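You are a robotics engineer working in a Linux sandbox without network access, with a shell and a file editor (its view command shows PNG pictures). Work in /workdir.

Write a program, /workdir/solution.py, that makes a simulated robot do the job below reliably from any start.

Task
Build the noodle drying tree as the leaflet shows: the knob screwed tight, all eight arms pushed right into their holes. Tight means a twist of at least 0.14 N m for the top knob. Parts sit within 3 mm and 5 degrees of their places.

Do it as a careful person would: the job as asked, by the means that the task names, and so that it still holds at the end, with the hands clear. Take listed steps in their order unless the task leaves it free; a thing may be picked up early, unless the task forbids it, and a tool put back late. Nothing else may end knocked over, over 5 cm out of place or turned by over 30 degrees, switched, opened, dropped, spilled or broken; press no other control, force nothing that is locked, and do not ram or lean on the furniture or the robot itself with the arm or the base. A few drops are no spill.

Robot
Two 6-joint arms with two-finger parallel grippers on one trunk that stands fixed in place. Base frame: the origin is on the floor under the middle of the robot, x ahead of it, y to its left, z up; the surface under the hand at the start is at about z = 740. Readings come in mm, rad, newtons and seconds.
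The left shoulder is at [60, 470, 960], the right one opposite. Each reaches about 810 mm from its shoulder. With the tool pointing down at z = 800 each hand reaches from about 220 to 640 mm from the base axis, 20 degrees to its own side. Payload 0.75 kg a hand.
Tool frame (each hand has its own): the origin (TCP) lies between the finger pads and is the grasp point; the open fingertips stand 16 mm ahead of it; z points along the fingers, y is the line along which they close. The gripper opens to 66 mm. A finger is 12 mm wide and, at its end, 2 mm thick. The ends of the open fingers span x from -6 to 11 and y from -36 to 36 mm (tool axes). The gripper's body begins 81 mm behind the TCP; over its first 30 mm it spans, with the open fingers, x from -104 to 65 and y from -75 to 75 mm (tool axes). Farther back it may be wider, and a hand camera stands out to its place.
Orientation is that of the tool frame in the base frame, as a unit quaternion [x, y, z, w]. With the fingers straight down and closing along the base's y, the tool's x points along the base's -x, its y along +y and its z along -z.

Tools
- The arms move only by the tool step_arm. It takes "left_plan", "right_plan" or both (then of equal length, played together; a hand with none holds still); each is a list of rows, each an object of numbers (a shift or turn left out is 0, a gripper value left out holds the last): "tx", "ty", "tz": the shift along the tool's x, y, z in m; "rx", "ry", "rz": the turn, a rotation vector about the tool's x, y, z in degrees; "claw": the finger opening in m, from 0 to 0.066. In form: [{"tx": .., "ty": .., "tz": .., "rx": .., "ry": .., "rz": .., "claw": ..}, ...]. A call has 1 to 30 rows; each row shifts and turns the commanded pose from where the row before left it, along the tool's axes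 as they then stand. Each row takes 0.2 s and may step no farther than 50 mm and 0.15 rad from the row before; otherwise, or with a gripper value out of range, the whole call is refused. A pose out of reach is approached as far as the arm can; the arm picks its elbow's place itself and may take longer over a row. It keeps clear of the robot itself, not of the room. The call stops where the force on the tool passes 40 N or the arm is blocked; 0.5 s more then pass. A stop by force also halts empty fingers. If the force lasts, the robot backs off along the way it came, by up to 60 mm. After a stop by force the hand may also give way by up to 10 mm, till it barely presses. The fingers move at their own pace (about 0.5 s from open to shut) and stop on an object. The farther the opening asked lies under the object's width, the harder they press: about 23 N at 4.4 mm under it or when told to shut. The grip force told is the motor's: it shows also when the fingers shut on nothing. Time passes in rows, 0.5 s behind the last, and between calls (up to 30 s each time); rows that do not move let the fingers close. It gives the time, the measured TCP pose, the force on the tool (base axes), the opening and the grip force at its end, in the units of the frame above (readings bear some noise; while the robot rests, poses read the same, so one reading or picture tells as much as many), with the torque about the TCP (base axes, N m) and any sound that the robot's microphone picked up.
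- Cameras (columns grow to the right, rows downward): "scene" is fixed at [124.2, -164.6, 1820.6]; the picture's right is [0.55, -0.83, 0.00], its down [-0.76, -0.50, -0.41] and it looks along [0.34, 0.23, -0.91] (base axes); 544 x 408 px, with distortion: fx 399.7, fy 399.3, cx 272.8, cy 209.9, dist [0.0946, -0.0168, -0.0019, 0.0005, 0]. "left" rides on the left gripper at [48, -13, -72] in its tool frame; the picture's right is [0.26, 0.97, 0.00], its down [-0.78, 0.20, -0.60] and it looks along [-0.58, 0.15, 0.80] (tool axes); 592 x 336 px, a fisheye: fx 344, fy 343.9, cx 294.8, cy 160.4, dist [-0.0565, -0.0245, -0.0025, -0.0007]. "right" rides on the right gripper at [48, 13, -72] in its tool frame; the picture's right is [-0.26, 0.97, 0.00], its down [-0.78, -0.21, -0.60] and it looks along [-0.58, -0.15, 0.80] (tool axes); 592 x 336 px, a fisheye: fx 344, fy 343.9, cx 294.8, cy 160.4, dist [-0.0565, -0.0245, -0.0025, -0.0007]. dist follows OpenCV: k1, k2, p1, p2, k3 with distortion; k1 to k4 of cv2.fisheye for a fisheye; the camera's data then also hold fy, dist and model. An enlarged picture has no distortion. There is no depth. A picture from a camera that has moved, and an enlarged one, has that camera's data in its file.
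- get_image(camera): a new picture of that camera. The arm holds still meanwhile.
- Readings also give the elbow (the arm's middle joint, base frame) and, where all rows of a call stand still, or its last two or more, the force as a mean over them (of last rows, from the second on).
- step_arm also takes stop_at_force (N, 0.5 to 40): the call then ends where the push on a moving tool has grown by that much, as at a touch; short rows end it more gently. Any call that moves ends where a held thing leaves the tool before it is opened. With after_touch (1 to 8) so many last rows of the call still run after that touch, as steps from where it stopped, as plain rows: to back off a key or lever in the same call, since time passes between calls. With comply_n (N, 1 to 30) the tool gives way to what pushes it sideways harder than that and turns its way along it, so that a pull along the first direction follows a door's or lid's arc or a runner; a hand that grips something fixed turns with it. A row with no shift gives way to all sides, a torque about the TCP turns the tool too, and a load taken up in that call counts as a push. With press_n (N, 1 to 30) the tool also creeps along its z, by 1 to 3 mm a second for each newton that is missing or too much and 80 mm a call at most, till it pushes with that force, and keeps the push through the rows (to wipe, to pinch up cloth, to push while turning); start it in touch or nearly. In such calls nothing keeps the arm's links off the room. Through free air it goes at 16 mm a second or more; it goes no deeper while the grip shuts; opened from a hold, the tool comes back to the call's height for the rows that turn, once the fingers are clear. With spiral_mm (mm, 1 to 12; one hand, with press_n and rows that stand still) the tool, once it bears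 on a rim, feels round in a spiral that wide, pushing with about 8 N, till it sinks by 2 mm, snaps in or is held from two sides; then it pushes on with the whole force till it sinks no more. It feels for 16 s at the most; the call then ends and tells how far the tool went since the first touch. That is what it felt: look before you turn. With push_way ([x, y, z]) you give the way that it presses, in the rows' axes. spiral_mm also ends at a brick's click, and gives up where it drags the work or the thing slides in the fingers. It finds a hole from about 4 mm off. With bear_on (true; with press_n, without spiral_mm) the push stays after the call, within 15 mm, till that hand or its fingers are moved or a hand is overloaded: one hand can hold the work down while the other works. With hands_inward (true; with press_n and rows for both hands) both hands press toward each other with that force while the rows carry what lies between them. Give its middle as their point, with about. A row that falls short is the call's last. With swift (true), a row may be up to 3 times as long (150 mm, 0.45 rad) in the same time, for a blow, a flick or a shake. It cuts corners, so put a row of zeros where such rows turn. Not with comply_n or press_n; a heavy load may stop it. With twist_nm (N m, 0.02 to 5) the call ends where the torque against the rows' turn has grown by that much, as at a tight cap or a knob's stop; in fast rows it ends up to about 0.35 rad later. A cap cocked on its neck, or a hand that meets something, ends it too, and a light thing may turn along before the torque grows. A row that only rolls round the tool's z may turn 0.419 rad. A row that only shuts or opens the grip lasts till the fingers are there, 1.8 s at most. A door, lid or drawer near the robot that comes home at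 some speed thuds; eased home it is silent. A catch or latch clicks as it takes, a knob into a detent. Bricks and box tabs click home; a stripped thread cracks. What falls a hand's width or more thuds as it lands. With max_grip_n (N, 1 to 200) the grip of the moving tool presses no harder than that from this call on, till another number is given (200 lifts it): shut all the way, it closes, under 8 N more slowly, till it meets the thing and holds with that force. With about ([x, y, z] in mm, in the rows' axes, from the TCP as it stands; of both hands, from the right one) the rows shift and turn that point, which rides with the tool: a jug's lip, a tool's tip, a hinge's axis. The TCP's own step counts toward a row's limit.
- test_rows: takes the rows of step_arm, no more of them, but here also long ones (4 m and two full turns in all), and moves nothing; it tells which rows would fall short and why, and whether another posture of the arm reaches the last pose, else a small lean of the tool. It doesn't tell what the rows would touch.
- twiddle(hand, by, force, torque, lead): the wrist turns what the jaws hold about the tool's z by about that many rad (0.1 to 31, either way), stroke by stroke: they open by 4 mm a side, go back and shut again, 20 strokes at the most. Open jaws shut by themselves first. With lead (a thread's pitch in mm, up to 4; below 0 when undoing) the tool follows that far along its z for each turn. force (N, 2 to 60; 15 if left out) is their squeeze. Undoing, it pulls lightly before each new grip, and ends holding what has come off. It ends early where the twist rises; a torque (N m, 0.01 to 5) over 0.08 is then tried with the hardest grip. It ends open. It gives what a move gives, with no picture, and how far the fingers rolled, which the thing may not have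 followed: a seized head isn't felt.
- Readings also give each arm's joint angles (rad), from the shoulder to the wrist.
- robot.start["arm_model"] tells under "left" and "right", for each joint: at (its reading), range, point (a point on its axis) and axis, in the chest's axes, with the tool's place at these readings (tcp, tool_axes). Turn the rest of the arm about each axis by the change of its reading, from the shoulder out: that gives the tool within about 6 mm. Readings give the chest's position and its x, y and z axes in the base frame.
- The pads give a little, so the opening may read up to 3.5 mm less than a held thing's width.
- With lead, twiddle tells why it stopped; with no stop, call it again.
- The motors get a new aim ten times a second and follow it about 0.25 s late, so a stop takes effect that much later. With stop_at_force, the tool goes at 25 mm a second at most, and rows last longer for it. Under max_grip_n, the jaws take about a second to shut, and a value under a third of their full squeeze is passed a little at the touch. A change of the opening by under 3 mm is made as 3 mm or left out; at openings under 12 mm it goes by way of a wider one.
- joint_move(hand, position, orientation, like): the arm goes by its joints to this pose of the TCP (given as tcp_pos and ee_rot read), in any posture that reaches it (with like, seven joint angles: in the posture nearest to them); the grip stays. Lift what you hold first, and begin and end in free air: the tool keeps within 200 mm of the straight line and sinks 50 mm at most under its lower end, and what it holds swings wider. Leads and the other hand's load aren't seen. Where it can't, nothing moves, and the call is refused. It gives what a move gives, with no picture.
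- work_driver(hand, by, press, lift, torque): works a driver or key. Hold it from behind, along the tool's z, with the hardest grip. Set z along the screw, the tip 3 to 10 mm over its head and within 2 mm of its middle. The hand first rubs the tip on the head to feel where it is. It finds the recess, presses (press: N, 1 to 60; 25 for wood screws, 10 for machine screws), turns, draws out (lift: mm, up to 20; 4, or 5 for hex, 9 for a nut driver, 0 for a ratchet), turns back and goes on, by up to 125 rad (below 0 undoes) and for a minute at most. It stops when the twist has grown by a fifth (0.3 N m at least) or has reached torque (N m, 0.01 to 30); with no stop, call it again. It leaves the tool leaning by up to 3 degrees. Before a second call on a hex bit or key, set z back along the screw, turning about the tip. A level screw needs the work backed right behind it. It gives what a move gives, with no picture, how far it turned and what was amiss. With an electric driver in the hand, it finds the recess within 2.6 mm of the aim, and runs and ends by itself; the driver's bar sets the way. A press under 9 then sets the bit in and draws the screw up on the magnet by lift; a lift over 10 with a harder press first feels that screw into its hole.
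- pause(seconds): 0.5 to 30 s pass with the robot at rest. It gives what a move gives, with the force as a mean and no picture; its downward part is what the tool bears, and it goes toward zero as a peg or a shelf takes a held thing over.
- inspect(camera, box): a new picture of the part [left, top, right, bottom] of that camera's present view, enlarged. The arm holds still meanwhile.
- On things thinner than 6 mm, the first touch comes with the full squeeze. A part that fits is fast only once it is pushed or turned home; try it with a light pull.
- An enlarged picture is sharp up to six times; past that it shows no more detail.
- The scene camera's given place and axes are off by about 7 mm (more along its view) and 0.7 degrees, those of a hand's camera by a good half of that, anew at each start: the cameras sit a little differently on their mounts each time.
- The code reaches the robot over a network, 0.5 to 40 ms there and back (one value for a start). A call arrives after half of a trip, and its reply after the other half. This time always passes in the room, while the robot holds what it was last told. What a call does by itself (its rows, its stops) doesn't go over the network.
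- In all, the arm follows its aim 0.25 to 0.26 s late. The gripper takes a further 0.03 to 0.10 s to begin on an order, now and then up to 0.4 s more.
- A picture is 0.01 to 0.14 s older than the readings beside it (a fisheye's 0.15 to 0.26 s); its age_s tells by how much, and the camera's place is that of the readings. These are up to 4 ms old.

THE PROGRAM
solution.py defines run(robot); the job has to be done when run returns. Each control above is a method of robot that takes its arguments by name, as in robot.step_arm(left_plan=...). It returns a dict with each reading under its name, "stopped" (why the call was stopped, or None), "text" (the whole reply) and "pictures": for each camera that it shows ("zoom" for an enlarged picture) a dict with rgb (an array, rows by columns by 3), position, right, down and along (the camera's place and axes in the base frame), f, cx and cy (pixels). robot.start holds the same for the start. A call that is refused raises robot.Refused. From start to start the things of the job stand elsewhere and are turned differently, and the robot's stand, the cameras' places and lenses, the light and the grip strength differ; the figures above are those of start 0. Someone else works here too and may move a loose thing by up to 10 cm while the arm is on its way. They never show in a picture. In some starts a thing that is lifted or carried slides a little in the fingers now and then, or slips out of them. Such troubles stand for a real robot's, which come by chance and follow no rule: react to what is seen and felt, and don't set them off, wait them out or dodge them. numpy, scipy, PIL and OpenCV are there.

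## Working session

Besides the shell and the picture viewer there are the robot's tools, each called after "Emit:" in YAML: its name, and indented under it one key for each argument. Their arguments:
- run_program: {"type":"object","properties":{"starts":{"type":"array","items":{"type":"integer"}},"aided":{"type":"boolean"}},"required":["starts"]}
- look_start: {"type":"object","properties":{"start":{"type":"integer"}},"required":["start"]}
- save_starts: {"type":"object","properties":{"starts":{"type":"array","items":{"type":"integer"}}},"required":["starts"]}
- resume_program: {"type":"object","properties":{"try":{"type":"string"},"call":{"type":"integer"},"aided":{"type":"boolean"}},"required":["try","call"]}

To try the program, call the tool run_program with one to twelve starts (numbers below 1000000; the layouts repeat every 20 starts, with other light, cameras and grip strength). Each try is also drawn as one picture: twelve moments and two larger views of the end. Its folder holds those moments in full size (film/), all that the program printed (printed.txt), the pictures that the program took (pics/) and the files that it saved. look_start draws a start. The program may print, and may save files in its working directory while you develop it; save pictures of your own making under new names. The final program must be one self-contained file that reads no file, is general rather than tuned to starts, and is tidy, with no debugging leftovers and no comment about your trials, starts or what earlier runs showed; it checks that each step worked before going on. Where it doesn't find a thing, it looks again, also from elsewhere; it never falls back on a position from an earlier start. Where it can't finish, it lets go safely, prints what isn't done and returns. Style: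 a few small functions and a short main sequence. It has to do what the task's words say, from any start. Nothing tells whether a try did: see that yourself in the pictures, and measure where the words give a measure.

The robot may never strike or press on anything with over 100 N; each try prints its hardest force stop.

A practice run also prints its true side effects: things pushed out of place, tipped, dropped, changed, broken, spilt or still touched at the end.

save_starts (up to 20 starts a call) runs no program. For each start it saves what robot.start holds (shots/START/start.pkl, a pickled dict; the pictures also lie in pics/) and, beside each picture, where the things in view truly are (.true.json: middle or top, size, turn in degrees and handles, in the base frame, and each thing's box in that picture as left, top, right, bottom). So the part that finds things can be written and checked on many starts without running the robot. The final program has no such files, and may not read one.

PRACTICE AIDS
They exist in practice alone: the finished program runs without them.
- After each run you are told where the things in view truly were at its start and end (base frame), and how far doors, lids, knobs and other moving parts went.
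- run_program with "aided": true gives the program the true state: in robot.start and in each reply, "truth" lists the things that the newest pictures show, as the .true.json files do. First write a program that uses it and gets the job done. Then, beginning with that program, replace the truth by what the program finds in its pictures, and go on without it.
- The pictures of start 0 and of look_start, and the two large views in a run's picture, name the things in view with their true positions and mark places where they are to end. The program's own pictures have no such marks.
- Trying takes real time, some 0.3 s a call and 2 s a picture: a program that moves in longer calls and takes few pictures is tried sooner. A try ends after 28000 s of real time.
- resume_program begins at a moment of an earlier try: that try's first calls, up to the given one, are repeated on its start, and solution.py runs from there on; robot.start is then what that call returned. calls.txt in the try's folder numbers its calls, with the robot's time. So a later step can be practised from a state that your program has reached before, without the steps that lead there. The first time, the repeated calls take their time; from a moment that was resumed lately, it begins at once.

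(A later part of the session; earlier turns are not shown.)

```bash
cd /workdir; wc -l src/*; ls dev; cat src/70_build*
```

```text
  246 src/10_geometry.py
  110 src/20_parts.py
  189 src/30_vision.py
  210 src/40_arm.py
  233 src/50_workshop.py
  209 src/55_search.py
   78 src/57_survey.py
  255 src/60_handle.py
  374 src/70_build.py
 1904 total
a0.py
build.sh
cal1.py
cal2.py
creep.py
d1.py
design.py
dry.py
e1.py
e2.py
e3.py
e4.py
guard.py
hooks.py
lg.sh
lib.py
lib0.py
mem.sh
mont.py
r1.py
res.sh
sub.py
t1.py
t2.py
t3.py
t4.py
t5.py
t6.py
t7.py
v0.py
x1.py
x10.py
x11.py
x12.py
x13.py
x14.py
x2.py
x20.py
x21.py
x22.py
x3.py
x4.py
x5.py
x6.py
x7.py
x7lib.py
x8.py
x9.py
xlib.py
y1.py
z1.py
z2.py


# ---------------------------------------------------------------- seating a part

# For each part of the stack: the heights on the post of its middle and of where it enters, and its pitch.
STACK = {'long sleeve': (-40.5, 98.5, 15), 'dark hub': (21.5, 98.5, 90), 'short sleeve': (53.5, 98.5, 15),
         'red hub': (85.5, 98.5, 90), 'washer': (103.0, 114.5, 15), 'knob': (121.5, 114.5, 15)}
STUD_TOP, HOLE_DEPTH, THREAD_PITCH, STROKE, TIGHT, KNOB_GRIP = 114.5, 18.0, 1.0, 2.6, 0.25, 8.0
# How far each part can shift and turn on what carries it, from the base outward.
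PLAY = {'post': spread(0, [0, 0, 2]), 'long sleeve': spread([0.7, 0.7, 0], 0), 'dark hub': spread(0, [0, 0, 1]),
        'short sleeve': spread([0.7, 0.7, 0], 0), 'red hub': spread(0, [0, 0, 1]), 'washer': spread([0.3, 0.3, 0], 0),
        'knob': spread(0, 0)}
# How far out of its seat a part may measure, and how a dowel droops in its hole.
SLACK, DROOP = 2.0, 3 * DEG


def post_seat(shop):
    return Seat('post', shop['base'], pose([0, 0, half_length('post') - 8]), 24, 32, 90)


def stack_seat(shop, kind):
    middle, entry, pitch = STACK[kind]
    foot = middle - half_length(kind)
    return Seat(kind, shop['post'], pose([0, 0, middle]), entry - foot, STUD_TOP + 6 - foot, pitch)


def dowel_seats(shop, hub):
    """A hub's four seats, the far ones first."""
    holes = [hole_pose(FIRST_HOLE[hub] + k * np.pi / 2) for k in range(4)]
    seats = [Seat('dowel', shop[hub], backed(hole, HOLE_DEPTH - half_length('dowel')), HOLE_DEPTH, HOLE_DEPTH + 18, 15) for hole in holes]
    return sorted(seats, key=lambda seat: -seat.T[0, 3])


def stand_upright(shop):
    """Take the post to be upright again. It is loose in the base, and tips under the lightest push."""
    post = shop['post']
    post.place = post_seat(shop).place @ pose(R=yawed(bearing(post.place[:3, 0])))


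def measure(shop, views, part, play, sway, shaky=(), tilt=0.0):
    """Fit a part and the tree to the views. The spreads of the part, the base and the post's tilt widen if nothing fits."""
    base, stood = shop['base'], {thing: thing.place for thing in shop.things}
    riders = {thing: PLAY[kind] + spread(0, [tilt, tilt, 0]) * (kind == 'post') for kind in PLAY for thing in shop.all(kind) if thing.rides_on(base)}
    for scale in (1, 3):
        found = shop.refine(views, {base: sway * scale, **riders, part: play * scale}, shaky, 6 * scale)
        if found.pop(part) > 0.3 and max(found.values()) > 0.3:
            return
        for thing, place in stood.items():
            thing.place = place
    raise Unseen(f'the {part.kind} or the tree is not seen where it should be')


def outlook(part, seat):
    """The point to watch while a part goes into its seat, and the points to have in view."""
    height = seat.entry + 10 if part.kind == 'dowel' else seat.height(part)
    end = seat.above(height - half_length(part.kind))[:3, 3]
    return end, np.vstack([around(end, 70 if part.kind == 'dowel' else 50), part.corners[norm(part.corners - end) < 160]])


def sight(shop, arm, part, seat):
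    """Measure a held part against the tree, with the other hand's camera from two sides. Returns its last view."""
    observer, (end, points), views, level = shop.partner(arm), outlook(part, seat), [], part.kind == 'dowel'
    arm.relax()
    for azimuth, dip, distance in ((-25, 15, 240), (25, 55, 240)) if level else ((45, 20, 200), (-25, 20, 200)):
        shop.watch(observer, [end], azimuth, dip, distance, [part, *shop.all('post'), shop['base']], views)
        views.append(shop.look(observer, points))
    play = spread(3, 0 if part.kind == 'knob' else 3)
    measure(shop, views + [shop.look(arm)], part, play, spread([3, 3, 2], [0, 0, 1]), views, 0.5 * level)
    return views[-1]


def wiggle(arm, part, seat, height):
    """Push on toward that height in small circles."""
    T = seat.tool(part, height)
    path = [arm.solve(pose(seat.T[:3, :3] @ yawed(a) @ [1.5, 0, 0]) @ T, arm.q) for a in np.arange(13)]
    arm.follow([q for q in path if q is not None] + [arm.solve(T, arm.q)])


def enter(arm, part, seat):
    """Start a held part into its seat. The knob catches on the stud by a light push."""
    seat.close_in(part, seat.hover, 2)
    arm.glide(seat.tool(part, seat.entry + 6), 3)
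    seat.close_in(part, seat.entry + 3.5, 8)
    seat.close_in(part, seat.entry - 3.5, 1)
    if part.kind not in ('knob', 'dowel'):
        arm.glide(seat.tool(part, seat.entry - 9), 1.5)
        if seat.height(part) > seat.entry - 5:
            wiggle(arm, part, seat, seat.entry - 10)
            if seat.height(part) > seat.entry - 5:
                back_out(arm, part, seat)
    part.entered = True


def back_out(arm, part, seat):
    arm.glide(seat.tool(part, seat.hover), 4)
    part.entered = False
    raise Trouble(f'the {part.kind} did not go in')


def height_seen(shop, dowel, seat, view):
    """A held dowel's height over its seat, by another look from where the view was taken."""
    again = shop.look(view.arm, outlook(dowel, seat)[1])
    again.T = view.T @ inv(view.told) @ again.told
    measure(shop, [again], dowel, spread(0.5, 1), spread([0.7, 0.7, 0], 0), tilt=2.0)
    return seat.height(dowel)


def push_in(shop, arm, dowel, seat, view):
    """Push a dowel to the bottom of its hole, following the hole as the post tips, and ease the post back."""
    height = seat.height(dowel)
    for k in range(7):
        arm.glide(seat.tool(dowel, max(height - (5 if height > seat.entry - 5 else 9), -2 - k / 2)), 1.5)
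        height = height_seen(shop, dowel, seat, view)
        if height < 0.7 or (k > 1 and height > seat.entry - 4):
            break
    stand_upright(shop)
    if height > seat.entry - 8:
        back_out(arm, dowel, seat)
    if seat.height(dowel) < height - 3:
        arm.glide(seat.tool(dowel, height - 1.5), 1.5)


def lower(arm, part, seat):
    for height in [*np.arange(seat.height(part) - 30, 8, -30), -2.5]:
        arm.glide(seat.tool(part, height), 5)


def regrip(shop, arm, knob):
    """Roll back with open fingers and take the knob again where it is seen: the post is loose, and leans."""
    knob.ride_on(None)
    arm.set_gap(WIDTHS['knob'] + 16)
    arm.roll(STROKE)
    if not confirm(shop, [shop.look(arm)], knob, 0.25, 8):
        raise Trouble('the knob is not seen between the fingers')
    arm.settle(pose(knob.at + KNOB_GRIP * UP, arm.T[:3, :3]))
    arm.relax()
    arm.set_gap(0)
    knob.ride_on(arm)
    if not holds(arm, knob):
        raise Trouble('the knob is no longer between the fingers')


def tighten(arm, knob):
    """Turn on in small steps. Returns whether the twist got high enough."""
    for _ in range(12):
        if arm.roll(arm.command[5] - 0.04) or not holds(arm, knob):
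            break
        if abs(arm.call('pause', seconds=0.5)[f'{arm.side}_moment'][2]) > TIGHT:
            return True
    return False


def screw_down(shop, arm, knob):
    """Turn the knob stroke by stroke till it resists, then tighten it."""
    for _ in range(14):
        arm.relax()
        start = arm.q[5]
        resists = arm.roll(-STROKE, 0.25, twist_nm=0.08)
        knob.T = lifted(knob.T, -THREAD_PITCH * (start - arm.q[5]) / (2 * np.pi))
        if resists and holds(arm, knob) and tighten(arm, knob):
            arm.roll(arm.command[5] + 0.05, 0.03)
            return
        regrip(shop, arm, knob)
    knob.entered = False
    raise Trouble('the knob does not get tight')


def seat_part(shop, arm, part, seat):
    """Put a held part in its seat and let go, or else pass it on. A knob held aslant is only started on the stud."""
    if not seat.engages(part) and not carry(shop, arm, part, seat):
        return hand_over(shop, arm, part, seat) if part.kind == 'dowel' else put_down(shop, arm, part, stopovers(shop, arm, seat))
    seat.take_spin_of(part)
    view = sight(shop, arm, part, seat)
    if not part.entered or seat.height(part) > seat.entry + 1:
        enter(arm, part, seat)
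    if part.kind == 'dowel':
        push_in(shop, arm, part, seat, view)
    shop.park(view.arm)
    if part.kind == 'knob' and part.axis @ arm.T[:3, 2] < -0.95:
        screw_down(shop, arm, part)
        seat.fastened = True
    elif part.kind not in ('knob', 'dowel'):
        lower(arm, part, seat)
    part.ride_on(seat.anchor)
    let_go(arm, part)


def see_on_post(shop, arm, part, seat):
    """Measure a part of the stack. It may have stayed where the hand left it, or slid on."""
    poses = [seat.above(height) for height in np.arange(0, max(seat.height(part), 0) + 5, 5)]
    points = np.vstack([apply(T, part.shape.corners) for T in poses])
    shop.watch(arm, [points.mean(0)], 0, 20, 200 + 0.6 * np.ptp(points[:, 2]), [part, seat.anchor, *shop.all('post')])
    view = shop.look(arm, np.vstack([points, around(apply(poses[0], -half_length(part.kind) * UP), 60)]))
    likeliest(shop, [view], part, poses, spread(2, [0.5, 0.5, 2]))
    part.T = min(poses, key=lambda T: norm(T[:3, 3] - part.at))
    measure(shop, [view], part, spread([0.4, 0.4, 3], [0, 0, 2]), spread([2, 2, 0], [0, 0, 1]), [view])
    part.T = seat.above(seat.height(part) * (seat.height(part) > SLACK))


def see_in_hub(shop, arm, dowel, seat):
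    """Measure a dowel in its hole, where it droops: first its line, then where on that line it ends."""
    stand_upright(shop)
    foot, views = seat.above(0) @ dowel.pivot, []
    dowel.T = nudged(foot, np.r_[0, 0, 0, DROOP * np.cross(UP, foot[:3, 2])]) @ inv(dowel.pivot)
    ends = apply(dowel.T, [[0, 0, -40], [0, 0, 75]])
    for azimuth, dip in (0, 70), (20, 30):
        shop.watch(arm, ends, azimuth, dip, 290, [dowel], views)
        views.append(shop.look(arm, np.vstack([around(ends[1], 25), around(seat.anchor.at, 45)])))
    measure(shop, views, dowel, spread(0.5, [2, 2, 3]), spread([2, 2, 0.5], [0, 0, 1]), views, 0.5)
    dowel.shape = DOWEL_END
    likeliest(shop, views, dowel, [backed(dowel.T, -height) for height in range(-2, 13, 2)], spread(1, 0), 3)
    dowel.shape = SHAPES['dowel']


def is_seated(shop, part, seat):
    """Look at a part that has been let go in its seat."""
    arm, base = shop.nearest_first(part.at)[0], shop['base']
    part.ride_on(seat.anchor)
    base.T = lifted(base.T, TABLE + half_length('base') - base.at[2])
    shop.park(shop.partner(arm))
    try:
        (see_in_hub if part.kind == 'dowel' else see_on_post)(shop, arm, part, seat)
    except Unseen:
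        shop.lose(part)
        raise
    seated = seat.fastened and seat.height(part) < SLACK
    part.ride_on(seat.anchor if seated else None)
    return seated


def give_up_grip(shop, part, seat):
    """Leave a held part in its seat if it has gone in some way, else on the table."""
    arm = part.carrier
    if not part.entered or part.kind == 'dowel' and seat.height(part) > 8:
        if part.entered:
            arm.glide(seat.tool(part, seat.hover), 4)
        return set_aside(shop, part)
    part.ride_on(seat.anchor)
    let_go(arm, part)


def mount(shop, seat):
    """Take the next step toward having a part in the seat. Returns whether it is there."""
    part = next((t for t in shop.all(seat.kind) if isinstance(t.carrier, Arm) or seat.engages(t)), None)
    if part is None:
        fetch(shop, find(shop, seat.kind), seat)
    elif isinstance(part.carrier, Arm):
        part.attempts += 1
        if part.attempts > 3:
            give_up_grip(shop, part, seat)
        else:
            seat_part(shop, part.carrier, part, seat)
    elif is_seated(shop, part, seat):
        return True
    else:
        fetch(shop, part, seat)
    return False


# ---------------------------------------------------------------- the job

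def work_spot(shop):
    """Where the base should stand for a hand to reach down on the knob, and the parts that are in its way there."""
    base, boards = shop['base'], [thing for thing in shop.things if 'board' in thing.kind]
    parts = [thing for thing in shop.things if thing.kind in STACK]
    shifts = np.array([(0, 0, 0)] + [(x, y, 0) for x in range(-280, 100, 10) for y in range(-280, 281, 10)])
    rim = apply(base.T, frame(150, 150, 0).outline(UP, 15)[0])
    left, right = (level_span(base.at + shifts, arm.shoulder) for arm in (shop.left, shop.right))
    reach, near = np.minimum(left, right + 10), base.at[0] + shifts[:, 0]
    overhang = (shop.table_edge + 8 - rim[:, 0].min() - shifts[:, 0]).clip(0)
    cost = reach.clip(490) + 3 * (reach - 525).clip(0) + 0.3 * np.maximum(left, right) + 2 * (left - 630).clip(0) + 1.5 * overhang
    cost += 3 * (max(335, shop.table_edge + 75) - near).clip(0) + 30 - shop.room_at(rim + shifts[:, None], parts, 99).min(1).clip(0, 30)
    free, best = shop.room_at(rim + shifts[:, None], boards, 45).min(1), (cost[0] - 20, shifts[0], [])
    for k in np.argsort(cost):
        way = rim + np.linspace(0, shifts[k], 15)[:, None]
        if cost[k] < best[0] and free[k] > 8 and shop.room_at(way, boards, 45).min() > min(free[0] - 1, 8):
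            blocking = [part for part in parts if part.shape.distance(apply(inv(part.T), way[1:].reshape(-1, 3) * [1, 1, 0] + part.at * UP)) < 6]
            best = min(best, (cost[k] + 50 * len(blocking), shifts[k], blocking), key=lambda option: option[0])
    return best[1:]


def move_tree(shop):
    """Take the next step toward having the base at the work spot. Returns whether it stands there."""
    locate_base(shop)
    shift, blocking = work_spot(shop)
    if part := shop.load(shop.left) or shop.load(shop.right) or (blocking and locate(shop, blocking[0])):
        set_aside(shop, part, [Thing('base', pose(share * shift) @ shop['base'].T) for share in (0.5, 1)])
    elif shift.any() and not blocking:
        drag(shop, shift)
    return not shift.any()


def drag(shop, shift):
    """Drag the base by the post. The arm gives under the load, so a second pull makes up for what is missing."""
    base, post, level = shop['base'], shop['post'], np.array([1, 1, 0, 0, 0, 0])
    place, seat = post.place, Seat('post', None, pose(shift) @ post.T, 0, 0, 360)
    try:
        arm = pick(shop, post, ((arm, seat, DRAGGING_GRIPS) for arm in shop.nearest_first(seat.T[:3, 3])), lift=0)
    finally:
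        post.carrier, post.place = base, place
    start, goal = arm.T, pose(shift) @ arm.T
    try:
        arm.glide(goal, 6)
        arm.glide(nudged(goal, gap_to(arm.T, goal) * level), 3)
    finally:
        base.T = nudged(base.T, gap_to(start, arm.T) * level)
        let_go(arm, post)


def recover(shop, seat=None):
    """After trouble: note what has left a hand, and see whether the base has moved."""
    for arm in shop.left, shop.right:
        part = shop.load(arm)
        if part and not holds(arm, part):
            if seat and seat.engages(part) and seat.height(part) < seat.entry:
                part.ride_on(seat.anchor)
                part.T = part.T if part.kind in ('knob', 'dowel') else seat.above(0)
            else:
                shop.lose(part)
            let_go(arm, part)
    if shop.all('base') and not any(part.entered for part in shop.things if isinstance(part.carrier, Arm)):
        locate_base(shop)


def persist(shop, step, *seat, tries=16):
    """Repeat a step till it reports that it is done. Returns whether it did so at once."""
    for k in range(tries):
        try:
            if step(shop, *seat):
                return k == 0
        except Trouble as trouble:
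            print(f'Trying again: {trouble}.')
            with suppress(Trouble):
                recover(shop, *seat)
    raise Hopeless('it did not work out in many tries')


def build(shop):
    """Build the tree in the leaflet's order, naming each step as it is done."""
    persist(shop, survey, tries=3)
    persist(shop, mount, post_seat(shop))
    yield 'post'
    persist(shop, move_tree)
    for kind in STACK:
        persist(shop, mount, stack_seat(shop, kind))
        yield kind
    seats = [seat for hub in FIRST_HOLE for seat in dowel_seats(shop, hub)]
    for seat in seats:
        persist(shop, mount, seat)
        yield 'arm'
    for _ in range(4):
        if all([persist(shop, mount, seat) for seat in reversed(seats)]):
            yield 'last check of the arms'
            return
    raise Hopeless('the arms keep creeping out of their holes')


def clear_hands(shop):
    for arm in shop.left, shop.right:
        with suppress(Trouble):
            if part := shop.load(arm):
                set_aside(shop, part)
        with suppress(Trouble):
            shop.park(arm)


def run(robot):
    shop, to_do = Workshop(robot), ['post', *STACK, *['arm'] * 8, 'last check of the arms']
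    try:
        for step in build(shop):
            to_do.remove(step)
    except Hopeless as reason:
        print(f'Stopped: {reason}. Not done: {", ".join(to_do)}.')
    clear_hands(shop)
```

```bash
cd /workdir; cat src/40_arm*; cat dev/t3.py
```

```text
# ---------------------------------------------------------------- the arms

UPPER_ARM, FOREARM, HAND, ELBOW_BEND = 305.8, 300.0, 199.7, 0.1963
TOOL_AXES = turn([0, np.pi / 2, 0])
# How far a joint's command has to lead it against friction, for a falling and a rising angle.
LEAD = np.array([[-0.12, -1.8, -0.78, -0.1, -0.3, -0.15], [0.16, -0.2, -0.1, 0.15, 0.2, 0.15]]) * DEG
JITTER = np.array([0.05, 0.17, 0.12, 0.08, 0.08, 0.1]) * DEG
LEAST_MOVE = np.array([0.04, 0.04, 0.05, 0.15, 0.1, 0.2]) * DEG
ROW_KEYS = 'tx', 'ty', 'tz', 'rx', 'ry', 'rz'
OPEN = 66.0


def strain(q):
    """How awkward a posture is: near full stretch, near a straight wrist, or twisted."""
    return 0.15 / max(q[2] - 0.2, 0.01) + 0.15 / max(abs(q[4]) - 0.12, 0.01) + 0.15 * (q[3] ** 2 + 0.5 * q[5] ** 2)


class Arm:
    """One arm. Calibration sets the offsets of its joints, its shoulder's mount and its camera's."""

    def __init__(self, robot, side, readings):
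        self.robot, self.side, self.readings = robot, side, readings
        self.sign = 1 if side == 'left' else -1
        self.mirror = np.array([self.sign, 1, 1, self.sign, 1, self.sign])
        model = readings['arm_model'][side]
        self.used = [j for j, (low, high) in enumerate(model['range']) if high > low]
        self.limits = np.array(model['range'])[self.used].T
        self.shoulder = np.round(np.add(readings['chest position'], model['point'][1]))
        self.rest = np.array([-0.7 * self.sign, -0.5, 2.2, 0.0, 1.2, 0.0])
        self.offset, self.mount = np.zeros(6), pose(self.shoulder)
        self.picture = readings['pictures'][side]
        self.camera = self.told_camera = inv(self.told) @ Lens(self.picture).told
        self.forget_aim()

    def forget_aim(self):
        """After a stop, the robot goes on from where the arm stands."""
        self.extra_lead = np.zeros((2, 6))
        self.command = self.aim(self.q)

    def aim(self, q, ways=0):
        """The command that takes each joint to q as it falls (-1) or rises (1), or that holds it there (0)."""
        lead = LEAD * [1, 0.72 + np.sin(q[1] + ELBOW_BEND), 1, 1, 1, 1] + self.extra_lead
        return q - self.offset + lead.mean(0) + ways * (lead[1] - lead[0]) / 2

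    def reading(self, name):
        return np.array(self.readings[f'{self.side}_{name}'])

    def angles(self, told):
        """The motors' angles, refined by a told tool pose. The right arm's are mirrored."""
        read = self.reading('joint angles')[self.used] * self.mirror
        fine = min(self.postures(self.mount @ pose(-self.shoulder) @ told), key=lambda q: norm(q - read), default=read)
        return fine if norm(fine - read) < 0.1 else read

    @property
    def told(self):
        return pose(self.reading('tcp_pos'), Rotation.from_quat(self.reading('ee_rot')).as_matrix())

    @property
    def q(self):
        return self.angles(self.told) + self.offset

    @property
    def T(self):
        return self.forward(self.q)

    @property
    def gap(self):
        return float(self.reading('finger_gap'))

    def forearm(self, q):
        """The forearm's pose at the wrist, x along it."""
        waist, upper = yawed(-q[0]), q[1] + ELBOW_BEND
        axes = waist @ turn([0, q[1] + q[2] - np.pi / 2, 0])
        return self.mount @ pose(UPPER_ARM * waist @ [np.sin(upper), 0, np.cos(upper)] + FOREARM * axes[:, 0], axes)

    def forward(self, q):
        wrist = turn([-q[3], 0, 0]) @ turn([0, q[4], 0]) @ turn([-q[5], 0, 0])
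        return self.forearm(q) @ pose(HAND * wrist[:, 0], wrist @ TOOL_AXES)

    def postures(self, T):
        """The two postures that put the tool at T, or none."""
        w = (T[:3, 3] - HAND * T[:3, 2] - self.mount[:3, 3]) @ self.mount[:3, :3]
        span = norm(w)
        if not 120 < span < UPPER_ARM + FOREARM - 3:
            return []
        at_shoulder = np.arccos((UPPER_ARM ** 2 + span ** 2 - FOREARM ** 2) / (2 * UPPER_ARM * span))
        at_elbow = np.arccos((UPPER_ARM ** 2 + FOREARM ** 2 - span ** 2) / (2 * UPPER_ARM * FOREARM))
        q = [-bearing(w), np.arccos(w[2] / span) - at_shoulder - ELBOW_BEND, np.pi - at_elbow + ELBOW_BEND]
        M = self.forearm(q)[:3, :3].T @ T[:3, :3] @ TOOL_AXES.T
        return [np.array(q + [-np.arctan2(s * M[1, 0], -s * M[2, 0]), s * np.arccos(np.clip(M[0, 0], -1, 1)),
                              -np.arctan2(s * M[0, 1], s * M[0, 2])]) for s in (1, -1)]

    def solve(self, T, near=None):
        """The posture for T within the joints' ranges: the easiest one, or that nearest to near."""
        low, high = self.limits + self.offset + [[0.06], [-0.06]]
        return min((q for q in self.postures(T) if np.all((q > low) & (q < high))),
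                   key=lambda q: strain(q) if near is None else norm(q - near), default=None)

    def viewing(self, point, azimuth, dip, distance, roll):
        """The posture in which the camera looks at a point, in that azimuth and that steeply down."""
        along = yawed(azimuth) @ [np.cos(dip), 0, -np.sin(dip)]
        R = turn(roll * along) @ pointing(azimuth, np.pi / 2 - dip) @ aligning(self.camera[:3, 2], UP)
        return self.solve(pose(point - distance * along - R @ self.camera[:3, 3], R))

    def straight(self, q, T, step):
        """The postures on a straight line from posture q to the tool pose T, or None."""
        start, path = self.forward(q), [q]
        gap = gap_to(start, T)
        count = int(max(norm(gap[:3]), 300 * norm(gap[3:])) / step) + 1
        for k in range(1, count + 1):
            path.append(self.solve(nudged(start, gap * k / count), path[-1]))
            if path[-1] is None or abs(path[-1][4]) < 0.1 or np.abs(path[-1] - path[-2]).max() > 0.25 + step / 60:
                return None
        return path[1:]

    def body(self, q, gap):
        """The arm's shapes and their poses."""
        T = self.forward(q)
        fingers = [(FINGERS[side], T @ pose([0, side * gap / 2, 0])) for side in (1, -1)]
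        return fingers + [(PALM[self.side], T), (FOREARM_SHAPE, self.forearm(q))]

    def call(self, name, **options):
        try:
            reply = getattr(self.robot, name)(**options)
        except self.robot.Refused as refusal:
            self.forget_aim()
            raise Trouble(f'the {self.side} arm refused: {refusal}')
        self.readings.update(reply)
        return reply

    def rows_to(self, command):
        before, self.command = self.command, command
        for count in itertools.count(1):
            poses = [self.forward(before + (command - before) * k / count) for k in range(count + 1)]
            steps = [inv(A) @ B for A, B in zip(poses, poses[1:])]
            steps = np.array([np.r_[D[:3, 3] / 1000, turn_of(D[:3, :3]) / DEG] for D in steps])
            if norm(steps[:, :3]).max() < 0.049 and norm(steps[:, 3:]).max() < 8.4:
                return [dict(zip(ROW_KEYS, map(float, step))) for step in steps]

    def play(self, rows, **options):
        for k in range(0, len(rows), 30):
            reply = self.call('step_arm', **{f'{self.side}_plan': rows[k:k + 30]}, **options)
            if reply['stopped'] or 'out of reach' in reply['text']:
                self.forget_aim()
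                raise Trouble(f"the {self.side} arm fell short: {reply['stopped'] or 'out of reach'}")

    def swing(self, q):
        """Go by the joints. This gets past a straight wrist, and ends the drift that relative rows build up."""
        self.extra_lead, like = np.zeros((2, 6)), np.zeros(7)
        self.command = self.aim(q)
        T, like[self.used] = pose(self.shoulder) @ inv(self.mount) @ self.forward(self.command), self.command * self.mirror
        reply = self.call('joint_move', hand=self.side, position=T[:3, 3].tolist(), like=like.tolist(),
                          orientation=Rotation.from_matrix(T[:3, :3]).as_quat().tolist())
        if reply['stopped']:
            self.forget_aim()
            raise Trouble(f"the {self.side} arm fell short: {reply['stopped']}")

    def follow(self, path, learn=0.0):
        """Run through postures, leading each joint by its friction. In free air, learn that lead from the miss."""
        rows, start = [], self.q
        moving = np.abs(np.array(path) - start).max(0) > LEAST_MOVE
        for before, q in zip([start, *path], path):
            ways = moving * np.sign(q - before)
            for p in [q] if rows else [before, q]:
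                rows += self.rows_to(self.aim(p, ways))
        self.play(rows + [{}] * 2)
        self.extra_lead += learn * np.array([ways < 0, ways > 0]) * np.clip(path[-1] - self.q, -0.01, 0.01)

    def glide(self, T, step=12.0):
        path = self.straight(self.q, T, step)
        if path is None:
            raise Trouble(f'out of reach for the {self.side} arm')
        self.follow(path)

    def settle(self, T, tries=6, tip=np.eye(4), along=1.0):
        """Bring the tool to T by short moves. The miss counts at the tip, a pose in the tool's frame; along weighs its z.

        A stiff joint jumps as it starts, so it is held wherever the others can make up for it.
        """
        def miss(q):
            return gap_to(np.eye(4), inv(T @ tip) @ self.forward(q) @ tip) * [1, 1, along, 50, 50, 50]

        for k in range(tries):
            q, options = self.q, []
            J = np.transpose([miss(q + 1e-4 * step) - miss(q) for step in np.eye(6)]) / 1e-4
            for free in itertools.product([1], (0, 1), (0, 1), [1], [1], [1]):
                change = -np.linalg.solve((J * free).T @ (J * free) + 100 * np.eye(6), (J * free).T @ miss(q))
                options.append((np.hypot(norm(miss(q + change)), np.linalg.norm(J * free * JITTER)), change))
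            expected, change = min(options, key=lambda option: option[0])
            if norm(miss(q)) < expected + 0.1 * k:
                break
            self.follow([q + change * share for share in (0.5, 1)], 0.5)

    def relax(self):
        """Aim between the leads, where friction holds the arm still."""
        self.play(self.rows_to(self.aim(self.q)))

    def roll(self, to, step=0.4, **options):
        """Turn the last joint alone. Returns why it was stopped, if it was."""
        count = int(abs(to - self.command[5]) / step) + 1
        rows = [{'rz': float((self.command[5] - to) / count / DEG)}] * count
        stopped = self.call('step_arm', **{f'{self.side}_plan': rows}, **options)['stopped']
        self.command = np.r_[self.command[:5], to]
        if stopped:
            self.forget_aim()
        return stopped

    def set_gap(self, gap):
        self.play([{'claw': float(np.clip(gap, 0, OPEN)) / 1000}, {}])

def press_pose(shop, arm, point, gap, tip=(10.5, 0, 15.5)):
    room = Room(shop, arm)
    for lean in (15, 30, 40, 50, 60):
        for aside in (0, 20, -20, 40, -40):
            R = pointing(bearing(point - arm.shoulder) + aside * DEG, lean * DEG)
            T = pose(point - R @ tip, R); q = arm.solve(lifted(T, 25))
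            if q is not None and arm.solve(lifted(T, -8)) is not None and strain(q) < 1.5 and room.clearance(q, gap) > 3 and room.route(q, gap, 12):
                print('press lean', lean, aside); return T, q
    raise Hopeless('no press pose')
```

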